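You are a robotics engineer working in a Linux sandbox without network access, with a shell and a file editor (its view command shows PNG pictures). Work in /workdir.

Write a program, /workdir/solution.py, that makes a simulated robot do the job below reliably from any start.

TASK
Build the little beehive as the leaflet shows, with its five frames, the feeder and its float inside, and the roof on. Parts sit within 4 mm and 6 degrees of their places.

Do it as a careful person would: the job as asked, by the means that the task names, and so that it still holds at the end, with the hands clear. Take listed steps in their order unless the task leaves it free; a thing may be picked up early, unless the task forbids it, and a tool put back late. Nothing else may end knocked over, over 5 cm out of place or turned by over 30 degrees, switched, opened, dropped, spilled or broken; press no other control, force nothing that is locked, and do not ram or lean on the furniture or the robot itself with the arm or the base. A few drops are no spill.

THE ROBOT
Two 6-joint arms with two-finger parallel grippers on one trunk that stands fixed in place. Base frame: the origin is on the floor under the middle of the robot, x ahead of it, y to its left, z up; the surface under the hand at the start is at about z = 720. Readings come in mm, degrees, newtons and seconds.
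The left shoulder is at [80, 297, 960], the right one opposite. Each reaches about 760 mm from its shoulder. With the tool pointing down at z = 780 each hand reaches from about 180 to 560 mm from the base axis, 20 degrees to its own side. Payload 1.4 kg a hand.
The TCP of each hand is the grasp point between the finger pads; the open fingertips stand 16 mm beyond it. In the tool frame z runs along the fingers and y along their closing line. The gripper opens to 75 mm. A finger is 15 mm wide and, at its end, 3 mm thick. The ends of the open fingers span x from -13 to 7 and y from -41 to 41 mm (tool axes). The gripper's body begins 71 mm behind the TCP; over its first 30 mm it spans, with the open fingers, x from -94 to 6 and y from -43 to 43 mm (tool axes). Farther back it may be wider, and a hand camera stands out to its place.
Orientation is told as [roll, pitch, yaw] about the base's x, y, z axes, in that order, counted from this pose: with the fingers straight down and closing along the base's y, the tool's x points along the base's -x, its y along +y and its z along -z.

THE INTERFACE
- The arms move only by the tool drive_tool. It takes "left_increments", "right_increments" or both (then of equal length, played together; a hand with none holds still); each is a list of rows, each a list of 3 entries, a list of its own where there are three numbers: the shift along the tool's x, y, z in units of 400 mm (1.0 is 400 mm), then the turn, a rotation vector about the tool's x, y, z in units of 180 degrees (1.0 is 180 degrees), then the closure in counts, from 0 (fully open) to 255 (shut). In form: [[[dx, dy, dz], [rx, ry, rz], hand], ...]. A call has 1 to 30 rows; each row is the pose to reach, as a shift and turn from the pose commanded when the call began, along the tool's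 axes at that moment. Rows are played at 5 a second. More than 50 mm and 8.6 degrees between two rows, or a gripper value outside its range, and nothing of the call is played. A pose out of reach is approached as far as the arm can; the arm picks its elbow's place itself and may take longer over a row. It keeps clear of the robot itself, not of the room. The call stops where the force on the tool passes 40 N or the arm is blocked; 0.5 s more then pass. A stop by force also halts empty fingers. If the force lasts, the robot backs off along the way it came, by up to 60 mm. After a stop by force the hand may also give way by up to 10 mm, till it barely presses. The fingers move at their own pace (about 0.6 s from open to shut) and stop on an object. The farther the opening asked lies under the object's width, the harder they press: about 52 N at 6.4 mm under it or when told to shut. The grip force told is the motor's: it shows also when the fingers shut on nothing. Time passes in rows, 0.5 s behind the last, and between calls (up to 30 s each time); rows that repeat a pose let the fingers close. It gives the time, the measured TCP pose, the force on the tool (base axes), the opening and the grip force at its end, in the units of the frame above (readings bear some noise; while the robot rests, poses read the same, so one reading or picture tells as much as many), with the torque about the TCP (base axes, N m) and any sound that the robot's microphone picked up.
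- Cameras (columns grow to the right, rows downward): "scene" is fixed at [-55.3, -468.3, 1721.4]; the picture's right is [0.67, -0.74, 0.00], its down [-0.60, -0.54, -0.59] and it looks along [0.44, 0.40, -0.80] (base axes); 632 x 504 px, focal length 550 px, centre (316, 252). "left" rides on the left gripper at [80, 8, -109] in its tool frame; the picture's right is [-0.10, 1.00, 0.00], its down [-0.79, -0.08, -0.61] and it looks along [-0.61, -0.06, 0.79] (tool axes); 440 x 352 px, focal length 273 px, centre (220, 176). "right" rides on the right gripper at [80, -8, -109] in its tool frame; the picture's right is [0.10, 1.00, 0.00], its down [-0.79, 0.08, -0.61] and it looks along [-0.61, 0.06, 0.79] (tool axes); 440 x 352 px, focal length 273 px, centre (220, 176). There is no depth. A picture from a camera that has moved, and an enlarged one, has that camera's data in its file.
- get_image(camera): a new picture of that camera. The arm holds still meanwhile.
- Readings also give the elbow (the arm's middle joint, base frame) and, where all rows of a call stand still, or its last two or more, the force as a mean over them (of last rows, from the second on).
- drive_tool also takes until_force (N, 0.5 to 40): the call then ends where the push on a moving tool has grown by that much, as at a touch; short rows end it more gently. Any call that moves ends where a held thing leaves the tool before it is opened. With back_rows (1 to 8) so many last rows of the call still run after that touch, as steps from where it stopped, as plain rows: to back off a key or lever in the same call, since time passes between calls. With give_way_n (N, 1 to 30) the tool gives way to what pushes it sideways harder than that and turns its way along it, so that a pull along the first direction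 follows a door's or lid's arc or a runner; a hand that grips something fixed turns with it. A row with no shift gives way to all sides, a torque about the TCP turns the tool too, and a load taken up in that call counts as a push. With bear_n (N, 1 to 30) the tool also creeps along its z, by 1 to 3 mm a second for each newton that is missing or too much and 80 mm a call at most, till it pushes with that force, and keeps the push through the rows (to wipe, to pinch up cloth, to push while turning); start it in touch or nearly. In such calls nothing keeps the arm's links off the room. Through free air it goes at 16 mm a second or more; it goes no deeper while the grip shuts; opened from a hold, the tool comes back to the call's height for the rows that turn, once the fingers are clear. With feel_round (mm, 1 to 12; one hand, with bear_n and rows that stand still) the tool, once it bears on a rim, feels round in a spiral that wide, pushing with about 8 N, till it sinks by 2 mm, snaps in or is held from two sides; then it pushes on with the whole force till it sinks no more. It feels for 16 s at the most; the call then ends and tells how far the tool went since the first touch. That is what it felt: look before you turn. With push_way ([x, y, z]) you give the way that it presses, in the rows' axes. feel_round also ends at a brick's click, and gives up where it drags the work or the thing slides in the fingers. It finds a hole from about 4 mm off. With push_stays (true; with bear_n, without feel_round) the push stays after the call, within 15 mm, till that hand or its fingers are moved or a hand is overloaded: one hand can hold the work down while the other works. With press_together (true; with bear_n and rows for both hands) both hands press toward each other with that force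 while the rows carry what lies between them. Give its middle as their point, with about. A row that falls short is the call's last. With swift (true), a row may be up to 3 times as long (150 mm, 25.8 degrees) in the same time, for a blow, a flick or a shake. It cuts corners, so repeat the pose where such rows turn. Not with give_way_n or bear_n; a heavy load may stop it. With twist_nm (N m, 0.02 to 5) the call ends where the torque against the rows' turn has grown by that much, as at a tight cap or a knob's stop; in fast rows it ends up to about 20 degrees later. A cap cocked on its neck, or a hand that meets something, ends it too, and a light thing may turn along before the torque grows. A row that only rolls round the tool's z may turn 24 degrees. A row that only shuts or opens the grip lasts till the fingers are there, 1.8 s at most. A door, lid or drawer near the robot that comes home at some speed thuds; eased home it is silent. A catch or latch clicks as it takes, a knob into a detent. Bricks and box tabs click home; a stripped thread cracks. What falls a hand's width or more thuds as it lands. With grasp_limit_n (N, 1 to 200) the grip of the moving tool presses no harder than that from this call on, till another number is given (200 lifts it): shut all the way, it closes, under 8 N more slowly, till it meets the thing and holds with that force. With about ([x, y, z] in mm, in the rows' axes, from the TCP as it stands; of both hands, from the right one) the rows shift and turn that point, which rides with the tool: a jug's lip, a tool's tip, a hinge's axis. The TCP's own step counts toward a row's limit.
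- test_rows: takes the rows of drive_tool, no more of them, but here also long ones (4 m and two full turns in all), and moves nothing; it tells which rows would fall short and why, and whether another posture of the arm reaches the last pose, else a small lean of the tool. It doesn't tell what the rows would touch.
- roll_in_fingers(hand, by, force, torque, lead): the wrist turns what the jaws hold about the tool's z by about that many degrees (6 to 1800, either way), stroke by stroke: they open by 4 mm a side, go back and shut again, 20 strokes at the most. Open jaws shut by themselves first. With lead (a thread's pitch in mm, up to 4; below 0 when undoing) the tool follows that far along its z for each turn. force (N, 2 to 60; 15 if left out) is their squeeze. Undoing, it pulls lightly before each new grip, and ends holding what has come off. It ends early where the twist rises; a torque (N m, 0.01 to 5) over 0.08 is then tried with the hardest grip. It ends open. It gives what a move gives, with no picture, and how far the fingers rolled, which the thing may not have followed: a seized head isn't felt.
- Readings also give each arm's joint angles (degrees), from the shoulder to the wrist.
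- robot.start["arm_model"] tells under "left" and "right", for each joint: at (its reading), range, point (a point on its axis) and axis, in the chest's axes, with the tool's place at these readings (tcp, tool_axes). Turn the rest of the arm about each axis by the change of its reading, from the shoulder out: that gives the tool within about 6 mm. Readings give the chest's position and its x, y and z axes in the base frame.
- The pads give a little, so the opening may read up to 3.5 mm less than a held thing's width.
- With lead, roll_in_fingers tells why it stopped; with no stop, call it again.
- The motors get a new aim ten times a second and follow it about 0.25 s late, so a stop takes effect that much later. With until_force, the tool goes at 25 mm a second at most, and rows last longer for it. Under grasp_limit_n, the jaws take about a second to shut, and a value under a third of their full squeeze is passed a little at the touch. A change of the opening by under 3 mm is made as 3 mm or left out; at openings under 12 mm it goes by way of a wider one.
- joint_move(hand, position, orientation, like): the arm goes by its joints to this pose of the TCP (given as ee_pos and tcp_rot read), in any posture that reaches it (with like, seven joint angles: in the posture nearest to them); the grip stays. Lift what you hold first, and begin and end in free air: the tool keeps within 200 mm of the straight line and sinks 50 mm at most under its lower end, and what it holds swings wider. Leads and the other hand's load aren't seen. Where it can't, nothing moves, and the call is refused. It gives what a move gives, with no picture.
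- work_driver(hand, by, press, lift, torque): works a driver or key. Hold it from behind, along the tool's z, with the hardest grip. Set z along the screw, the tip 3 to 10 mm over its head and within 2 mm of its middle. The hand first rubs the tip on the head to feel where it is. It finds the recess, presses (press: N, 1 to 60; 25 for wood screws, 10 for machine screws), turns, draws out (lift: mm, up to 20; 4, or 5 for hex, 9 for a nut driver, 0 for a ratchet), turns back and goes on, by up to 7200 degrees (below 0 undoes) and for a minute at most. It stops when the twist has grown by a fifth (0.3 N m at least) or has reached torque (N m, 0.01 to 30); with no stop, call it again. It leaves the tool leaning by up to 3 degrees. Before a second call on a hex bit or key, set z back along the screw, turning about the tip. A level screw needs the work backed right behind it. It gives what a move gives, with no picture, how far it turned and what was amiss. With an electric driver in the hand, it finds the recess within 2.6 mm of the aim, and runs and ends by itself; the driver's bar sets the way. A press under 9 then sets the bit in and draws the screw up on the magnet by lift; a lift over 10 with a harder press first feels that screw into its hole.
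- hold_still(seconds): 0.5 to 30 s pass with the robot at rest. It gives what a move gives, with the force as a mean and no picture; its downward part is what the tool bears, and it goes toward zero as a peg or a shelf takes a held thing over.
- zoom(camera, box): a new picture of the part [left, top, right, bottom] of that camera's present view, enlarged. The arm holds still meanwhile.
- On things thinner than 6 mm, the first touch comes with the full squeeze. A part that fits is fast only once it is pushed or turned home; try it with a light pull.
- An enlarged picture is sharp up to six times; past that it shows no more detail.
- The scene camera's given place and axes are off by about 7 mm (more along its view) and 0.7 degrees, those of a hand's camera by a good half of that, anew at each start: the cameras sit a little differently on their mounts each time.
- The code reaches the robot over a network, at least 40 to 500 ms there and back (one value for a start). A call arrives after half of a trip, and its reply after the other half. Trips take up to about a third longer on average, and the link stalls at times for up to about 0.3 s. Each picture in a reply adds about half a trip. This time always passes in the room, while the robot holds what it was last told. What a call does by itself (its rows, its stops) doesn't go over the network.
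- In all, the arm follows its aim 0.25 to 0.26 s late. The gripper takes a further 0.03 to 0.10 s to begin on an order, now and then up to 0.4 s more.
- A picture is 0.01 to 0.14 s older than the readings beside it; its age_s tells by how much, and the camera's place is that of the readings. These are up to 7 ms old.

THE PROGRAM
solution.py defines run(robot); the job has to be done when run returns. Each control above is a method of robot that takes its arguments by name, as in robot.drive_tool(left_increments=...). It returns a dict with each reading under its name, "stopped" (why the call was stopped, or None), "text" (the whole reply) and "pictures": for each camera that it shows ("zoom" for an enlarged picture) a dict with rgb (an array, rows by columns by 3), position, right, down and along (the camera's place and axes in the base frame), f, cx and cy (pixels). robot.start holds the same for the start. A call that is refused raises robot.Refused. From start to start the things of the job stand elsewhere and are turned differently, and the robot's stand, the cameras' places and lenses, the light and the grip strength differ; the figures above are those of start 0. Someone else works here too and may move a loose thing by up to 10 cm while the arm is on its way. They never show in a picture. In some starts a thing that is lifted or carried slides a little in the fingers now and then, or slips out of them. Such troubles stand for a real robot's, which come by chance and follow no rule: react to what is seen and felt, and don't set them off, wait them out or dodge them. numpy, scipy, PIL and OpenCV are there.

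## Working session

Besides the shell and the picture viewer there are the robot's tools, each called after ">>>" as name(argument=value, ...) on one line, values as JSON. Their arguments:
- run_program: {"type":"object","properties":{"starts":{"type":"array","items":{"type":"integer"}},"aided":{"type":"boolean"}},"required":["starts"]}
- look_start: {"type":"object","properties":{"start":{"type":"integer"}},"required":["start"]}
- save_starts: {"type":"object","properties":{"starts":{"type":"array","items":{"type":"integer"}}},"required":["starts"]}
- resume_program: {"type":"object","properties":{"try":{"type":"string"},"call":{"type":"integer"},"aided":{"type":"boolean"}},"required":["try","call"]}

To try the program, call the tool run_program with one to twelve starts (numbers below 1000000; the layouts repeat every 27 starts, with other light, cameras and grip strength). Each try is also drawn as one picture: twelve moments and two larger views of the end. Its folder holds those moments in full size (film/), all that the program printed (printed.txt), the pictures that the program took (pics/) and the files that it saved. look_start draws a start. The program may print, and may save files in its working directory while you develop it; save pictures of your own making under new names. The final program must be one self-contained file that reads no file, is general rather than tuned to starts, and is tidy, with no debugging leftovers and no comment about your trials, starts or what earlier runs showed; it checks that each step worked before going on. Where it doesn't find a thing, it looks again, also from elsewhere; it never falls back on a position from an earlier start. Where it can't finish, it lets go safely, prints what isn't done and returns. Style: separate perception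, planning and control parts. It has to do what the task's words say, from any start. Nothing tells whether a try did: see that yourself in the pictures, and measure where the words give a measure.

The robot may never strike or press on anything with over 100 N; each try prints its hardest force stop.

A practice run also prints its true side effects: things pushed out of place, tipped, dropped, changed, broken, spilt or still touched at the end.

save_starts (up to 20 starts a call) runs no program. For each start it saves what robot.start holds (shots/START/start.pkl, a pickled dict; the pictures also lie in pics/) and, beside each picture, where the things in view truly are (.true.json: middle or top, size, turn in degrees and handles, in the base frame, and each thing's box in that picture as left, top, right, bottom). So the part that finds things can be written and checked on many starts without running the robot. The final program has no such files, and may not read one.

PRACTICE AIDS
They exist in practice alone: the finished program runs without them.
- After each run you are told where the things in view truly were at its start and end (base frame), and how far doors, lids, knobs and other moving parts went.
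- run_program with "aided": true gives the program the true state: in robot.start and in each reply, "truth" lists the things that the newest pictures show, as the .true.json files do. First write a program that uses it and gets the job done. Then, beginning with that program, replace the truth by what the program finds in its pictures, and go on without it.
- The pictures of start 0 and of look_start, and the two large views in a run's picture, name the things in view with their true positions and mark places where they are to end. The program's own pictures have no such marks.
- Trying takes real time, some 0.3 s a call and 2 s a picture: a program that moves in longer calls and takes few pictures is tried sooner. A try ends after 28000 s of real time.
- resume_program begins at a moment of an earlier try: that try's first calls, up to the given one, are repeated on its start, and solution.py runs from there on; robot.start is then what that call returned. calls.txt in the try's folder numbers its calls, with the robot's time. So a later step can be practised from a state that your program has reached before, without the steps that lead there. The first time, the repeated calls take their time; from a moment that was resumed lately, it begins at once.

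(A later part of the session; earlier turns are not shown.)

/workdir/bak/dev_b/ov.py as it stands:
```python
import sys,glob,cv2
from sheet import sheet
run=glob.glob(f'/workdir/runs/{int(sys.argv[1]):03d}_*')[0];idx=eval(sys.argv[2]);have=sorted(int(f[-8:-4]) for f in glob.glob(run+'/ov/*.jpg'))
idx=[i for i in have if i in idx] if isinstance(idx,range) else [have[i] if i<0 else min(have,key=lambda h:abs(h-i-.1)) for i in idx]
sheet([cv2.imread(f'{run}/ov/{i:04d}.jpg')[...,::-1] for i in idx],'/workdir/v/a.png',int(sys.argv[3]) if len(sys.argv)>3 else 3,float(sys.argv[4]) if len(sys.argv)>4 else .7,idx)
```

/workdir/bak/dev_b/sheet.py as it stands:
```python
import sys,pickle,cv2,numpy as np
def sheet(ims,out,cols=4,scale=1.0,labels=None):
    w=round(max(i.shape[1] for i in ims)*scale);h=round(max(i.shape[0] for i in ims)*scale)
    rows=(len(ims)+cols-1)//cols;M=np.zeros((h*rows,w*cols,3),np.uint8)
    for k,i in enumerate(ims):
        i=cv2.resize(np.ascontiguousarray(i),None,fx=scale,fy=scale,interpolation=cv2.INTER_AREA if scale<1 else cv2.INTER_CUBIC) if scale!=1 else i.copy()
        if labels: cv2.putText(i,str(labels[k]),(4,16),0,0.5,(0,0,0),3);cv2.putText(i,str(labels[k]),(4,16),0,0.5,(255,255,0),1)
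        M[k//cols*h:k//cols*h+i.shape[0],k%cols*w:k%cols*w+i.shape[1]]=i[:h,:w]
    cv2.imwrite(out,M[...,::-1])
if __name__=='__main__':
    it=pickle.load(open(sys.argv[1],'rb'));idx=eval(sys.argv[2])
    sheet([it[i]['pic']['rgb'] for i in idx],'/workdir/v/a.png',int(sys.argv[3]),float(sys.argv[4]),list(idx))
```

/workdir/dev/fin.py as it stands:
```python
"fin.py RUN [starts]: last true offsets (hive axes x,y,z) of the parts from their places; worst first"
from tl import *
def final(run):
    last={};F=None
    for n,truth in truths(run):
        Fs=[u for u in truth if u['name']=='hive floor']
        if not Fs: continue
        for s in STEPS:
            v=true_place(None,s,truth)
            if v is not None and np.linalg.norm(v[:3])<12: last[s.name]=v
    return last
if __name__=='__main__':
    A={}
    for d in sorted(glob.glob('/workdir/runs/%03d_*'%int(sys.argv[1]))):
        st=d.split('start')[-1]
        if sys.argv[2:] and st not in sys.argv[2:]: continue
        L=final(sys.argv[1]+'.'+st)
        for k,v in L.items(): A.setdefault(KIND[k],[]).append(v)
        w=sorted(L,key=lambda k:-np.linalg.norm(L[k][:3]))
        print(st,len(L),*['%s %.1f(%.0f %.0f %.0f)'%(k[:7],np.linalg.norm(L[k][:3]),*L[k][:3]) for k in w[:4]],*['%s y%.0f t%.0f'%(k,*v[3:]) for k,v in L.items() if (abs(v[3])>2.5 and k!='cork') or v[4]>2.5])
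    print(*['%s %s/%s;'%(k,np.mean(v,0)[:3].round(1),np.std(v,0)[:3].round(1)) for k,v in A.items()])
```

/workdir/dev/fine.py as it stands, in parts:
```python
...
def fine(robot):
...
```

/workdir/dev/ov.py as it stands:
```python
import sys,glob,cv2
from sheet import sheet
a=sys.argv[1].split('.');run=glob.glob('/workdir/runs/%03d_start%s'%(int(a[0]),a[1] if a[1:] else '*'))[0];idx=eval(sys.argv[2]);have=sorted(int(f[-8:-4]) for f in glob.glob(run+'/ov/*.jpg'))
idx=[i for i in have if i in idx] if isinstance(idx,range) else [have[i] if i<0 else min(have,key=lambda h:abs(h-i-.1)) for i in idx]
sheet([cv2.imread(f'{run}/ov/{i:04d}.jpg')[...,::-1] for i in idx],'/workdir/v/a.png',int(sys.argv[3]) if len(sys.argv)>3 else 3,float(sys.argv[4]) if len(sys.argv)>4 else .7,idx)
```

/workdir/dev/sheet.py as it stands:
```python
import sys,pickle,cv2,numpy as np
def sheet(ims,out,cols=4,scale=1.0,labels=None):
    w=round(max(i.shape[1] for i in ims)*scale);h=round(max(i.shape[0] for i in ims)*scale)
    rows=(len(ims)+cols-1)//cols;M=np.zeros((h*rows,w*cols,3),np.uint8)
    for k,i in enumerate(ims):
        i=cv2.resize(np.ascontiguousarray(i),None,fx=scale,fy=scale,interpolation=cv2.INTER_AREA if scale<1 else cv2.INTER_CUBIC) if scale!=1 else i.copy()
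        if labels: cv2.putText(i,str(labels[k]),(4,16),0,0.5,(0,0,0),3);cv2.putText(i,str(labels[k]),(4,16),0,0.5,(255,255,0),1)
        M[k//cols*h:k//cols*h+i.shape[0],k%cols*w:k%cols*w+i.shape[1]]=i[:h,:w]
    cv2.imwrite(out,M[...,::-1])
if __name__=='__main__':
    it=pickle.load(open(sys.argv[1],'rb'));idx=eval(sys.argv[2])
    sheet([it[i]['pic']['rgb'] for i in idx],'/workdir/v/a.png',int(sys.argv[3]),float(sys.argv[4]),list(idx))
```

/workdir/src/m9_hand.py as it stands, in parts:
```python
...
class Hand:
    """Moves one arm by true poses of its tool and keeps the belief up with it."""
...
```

```bash
cd /workdir; grep -v -E "reach|align|in hand" runs/042_start118/log.txt | cut -c1-150; awk '$2=="drive"' runs/042_start118/looks.txt | head -45 | cut -c1-120
```

```text
219 == front wall t=0
219 site 12 401.9 5.5 -173.4 []
255 slid floor -4.8 1.6 0.1 0.0 0.0 1.2
255 plan front wall left 7
256 watch right 0.51 best 0.49 scene 0.80
276 pushed 0.1 0.1 109.4 -0.1 0.1 0.2
288 down 1.1 -0.2 0.2 -0.2 -0.2 -0.1
292 choose front wall 0.81/824 0.81/818
292 placed 1.0 -0.3 0.0 -0.1 -0.1 -0.1
292 TRUE front wall -1.0 0.4 -0.2 0.0 0.0
292 == entrance block t=293
292 plan entrance block left 4
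293 watch right 2.10 best 1.20 scene 4.10
327 pushed -0.0 0.3 -0.9 0.1 0.1 0.2
334 choose entrance block 0.84/69 0.14/78
334 placed 0.1 -1.7 0.1 -1.0 0.1 0.0
334 TRUE entrance block -0.4 1.7 0.3 0.0 0.0
334 == runner 1 t=374
220 drive right 24 [165.1, -583.8, 1117.6] [0.0, 1.2, -2.4] 75.0  []
221 drive left 3 [511.0, 53.7, 895.1] [-4.4, 1.0, -1.2] 44.4  []
222 drive left 13 [337.3, 115.8, 880.4] [0.9, 0.0, 0.2] 44.4  []
224 drive left 2 [337.5, 114.7, 865.2] [-0.9, -0.7, 1.0] 44.4  []
225 drive left 5 [336.7, 116.6, 838.2] [2.3, -1.5, 1.2] 44.4  []
227 drive left 3 [337.2, 116.7, 838.1] [-2.0, 1.1, 1.4] 21.9  []
228 drive left 1 [332.3, 116.5, 838.3] [4.0, -3.2, 0.1] 21.9  []
229 drive left 1 [329.7, 116.7, 838.2] [3.6, -0.5, 0.4] 21.9  []
230 drive left 2 [322.9, 115.9, 837.9] [5.8, -2.8, 0.3] 21.9  []
231 drive left 2 [313.6, 115.9, 837.8] [2.8, -3.1, 0.5] 21.9  []
232 drive left 2 [306.7, 115.5, 837.9] [4.2, -1.1, 0.2] 21.9  []
233 drive left 3 [306.0, 119.2, 837.8] [1.5, 0.7, 1.7] 21.9  []
234 drive left 3 [311.9, 123.7, 838.6] [-1.6, 2.2, -0.4] 21.9  []
235 drive left 4 [324.0, 124.5, 838.7] [-3.6, 4.7, 0.8] 21.9  []
236 drive left 1 [325.8, 123.6, 838.7] [-3.9, 3.9, 0.3] 21.9  []
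237 drive left 4 [343.5, 124.0, 839.1] [-4.1, 4.1, 1.8] 21.9  []
238 drive left 3 [356.6, 125.5, 838.8] [-3.2, 3.0, 3.9] 21.9  []
239 drive left 3 [369.1, 124.0, 839.2] [-1.7, 3.5, 2.4] 21.9  []
240 drive left 4 [386.5, 124.8, 839.2] [-3.3, 1.7, 2.4] 21.9  []
241 drive left 4 [404.9, 128.7, 839.5] [-4.8, 0.5, 1.9] 21.9  []
242 drive left 3 [419.7, 129.8, 839.3] [-5.9, 2.0, 3.0] 21.9  []
243 drive left 3 [432.6, 129.2, 839.9] [-4.3, 0.7, -0.7] 21.9  []
244 drive left 3 [444.8, 127.8, 839.8] [-5.1, 1.1, 1.3] 21.9  []
245 drive left 3 [456.0, 125.4, 840.1] [-3.7, 0.9, -2.0] 21.9  []
246 drive left 3 [466.0, 123.0, 840.1] [-4.2, 0.6, -0.9] 21.9  []
247 drive left 3 [478.7, 118.0, 840.3] [-3.2, 0.0, -0.4] 21.9  []
248 drive left 3 [488.3, 113.2, 840.7] [-4.9, 0.5, -2.2] 21.9  []
249 drive left 3 [497.6, 108.0, 840.6] [-4.5, 0.3, -1.3] 21.9  []
250 drive left 3 [500.8, 104.6, 840.6] [-1.1, 0.9, 1.9] 21.9  []
251 drive left 3 [501.1, 100.4, 840.7] [-4.8, 0.1, -1.5] 21.9  []
252 drive left 2 [502.2, 102.4, 840.8] [6.2, -1.9, 3.7] 21.9  []
253 drive left 3 [502.5, 102.6, 840.7] [-4.3, 1.7, -0.8] 43.9  []
254 drive left 4 [502.8, 104.5, 877.4] [-1.4, -1.0, -0.7] 43.9  []
256 drive right 21 [350.9, -135.1, 1013.1] [1.9, -0.4, 2.1] 75.0  []
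257 drive left 3 [503.5, 104.5, 879.0] [-1.2, 0.3, -1.3] 27.8  []
258 drive left 14 [512.1, 361.1, 879.7] [4.7, 1.5, -0.7] 27.8  []
260 drive left 2 [513.8, 360.8, 866.2] [-0.7, 0.7, 1.7] 27.8  []
261 drive left 5 [513.6, 360.3, 839.8] [-1.1, 0.3, 1.1] 27.8  []
263 drive left 3 [513.8, 359.2, 839.1] [0.2, 0.2, 1.4] 9.4  []
264 drive left 9 [511.9, 357.7, 875.3] [0.7, -0.4, -3.7] 9.4  []
266 drive left 15 [385.9, 74.9, 963.4] [-2.2, 2.6, -1.9] 9.4  []
267 drive left 2 [387.8, 76.3, 961.9] [-2.4, 3.5, -1.9] 9.4  []
271 drive left 4 [388.6, 74.9, 961.8] [1.3, -1.0, 0.3] 9.4  []
274 drive left 4 [388.3, 74.9, 952.3] [0.2, -0.5, 0.6] 9.4  []
277 drive left 11 [388.1, 73.4, 847.3] [-0.1, 0.4, 0.8] 9.4  []
```

>>> resume_program(try="041_start114", call=255, aided=true)

```text
start 114: the program ran to its end; ended at 506 s after 52 calls; force stops 0; side effects: none; picture: runs/043_start114/film.png
truly, at the start (base frame, mm): hive floor middle [373.0, 181.0, 785.0], turned -91.0 degrees; hive end wall middle [375.0, 580.0, 785.0], turned -90.0 degrees; hive end wall middle [375.0, 543.0, 785.0], turned -90.0 degrees; hive front wall middle [375.0, 500.0, 785.0], turned 0.0 degrees; hive back wall middle [375.0, 447.0, 785.0], turned 0.0 degrees; notched runner middle [375.0, 403.0, 743.0], turned 0.0 degrees; notched runner middle [375.0, 370.0, 743.0], turned 0.0 degrees; comb frame middle [405.0, 28.0, 774.0], turned -90.0 degrees; comb frame middle [405.0, -12.0, 774.0], turned -90.0 degrees; comb frame middle [405.0, -52.0, 774.0], turned -90.0 degrees; comb frame middle [405.0, -92.0, 774.0], turned -90.0 degrees; comb frame middle [405.0, -132.0, 774.0], turned -90.0 degrees; syrup feeder middle [405.0, -172.0, 774.0], turned -90.0 degrees; feeder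 float middle [211.0, -1.0, 726.0], turned 29.0 degrees; entrance block middle [187.0, 105.0, 735.0], turned 57.0 degrees; crown board middle [370.0, 747.0, 734.0], turned 31.0 degrees
truly, at the end (base frame, mm): hive floor middle [329.0, 217.0, 785.0], turned -137.0 degrees; hive end wall middle [420.0, 275.0, 792.0], turned -137.0 degrees; hive end wall middle [265.0, 130.0, 792.0], turned -137.0 degrees; hive front wall middle [294.0, 254.0, 792.0], turned 43.0 degrees; hive back wall middle [390.0, 153.0, 792.0], turned -137.0 degrees; notched runner middle [375.0, 403.0, 743.0], turned 0.0 degrees; notched runner middle [375.0, 370.0, 743.0], turned 0.0 degrees; comb frame middle [405.0, 28.0, 774.0], turned -90.0 degrees; comb frame middle [405.0, -12.0, 774.0], turned -90.0 degrees; comb frame middle [405.0, -52.0, 774.0], turned -90.0 degrees; comb frame middle [405.0, -92.0, 774.0], turned -90.0 degrees; comb frame middle [405.0, -132.0, 774.0], turned -90.0 degrees; syrup feeder middle [405.0, -172.0, 774.0], turned -90.0 degrees; feeder float middle [211.0, -1.0, 726.0], turned 29.0 degrees; entrance block middle [282.0, 267.0, 750.0], turned -136.0 degrees; crown board middle [370.0, 747.0, 734.0], turned 31.0 degrees
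done
```

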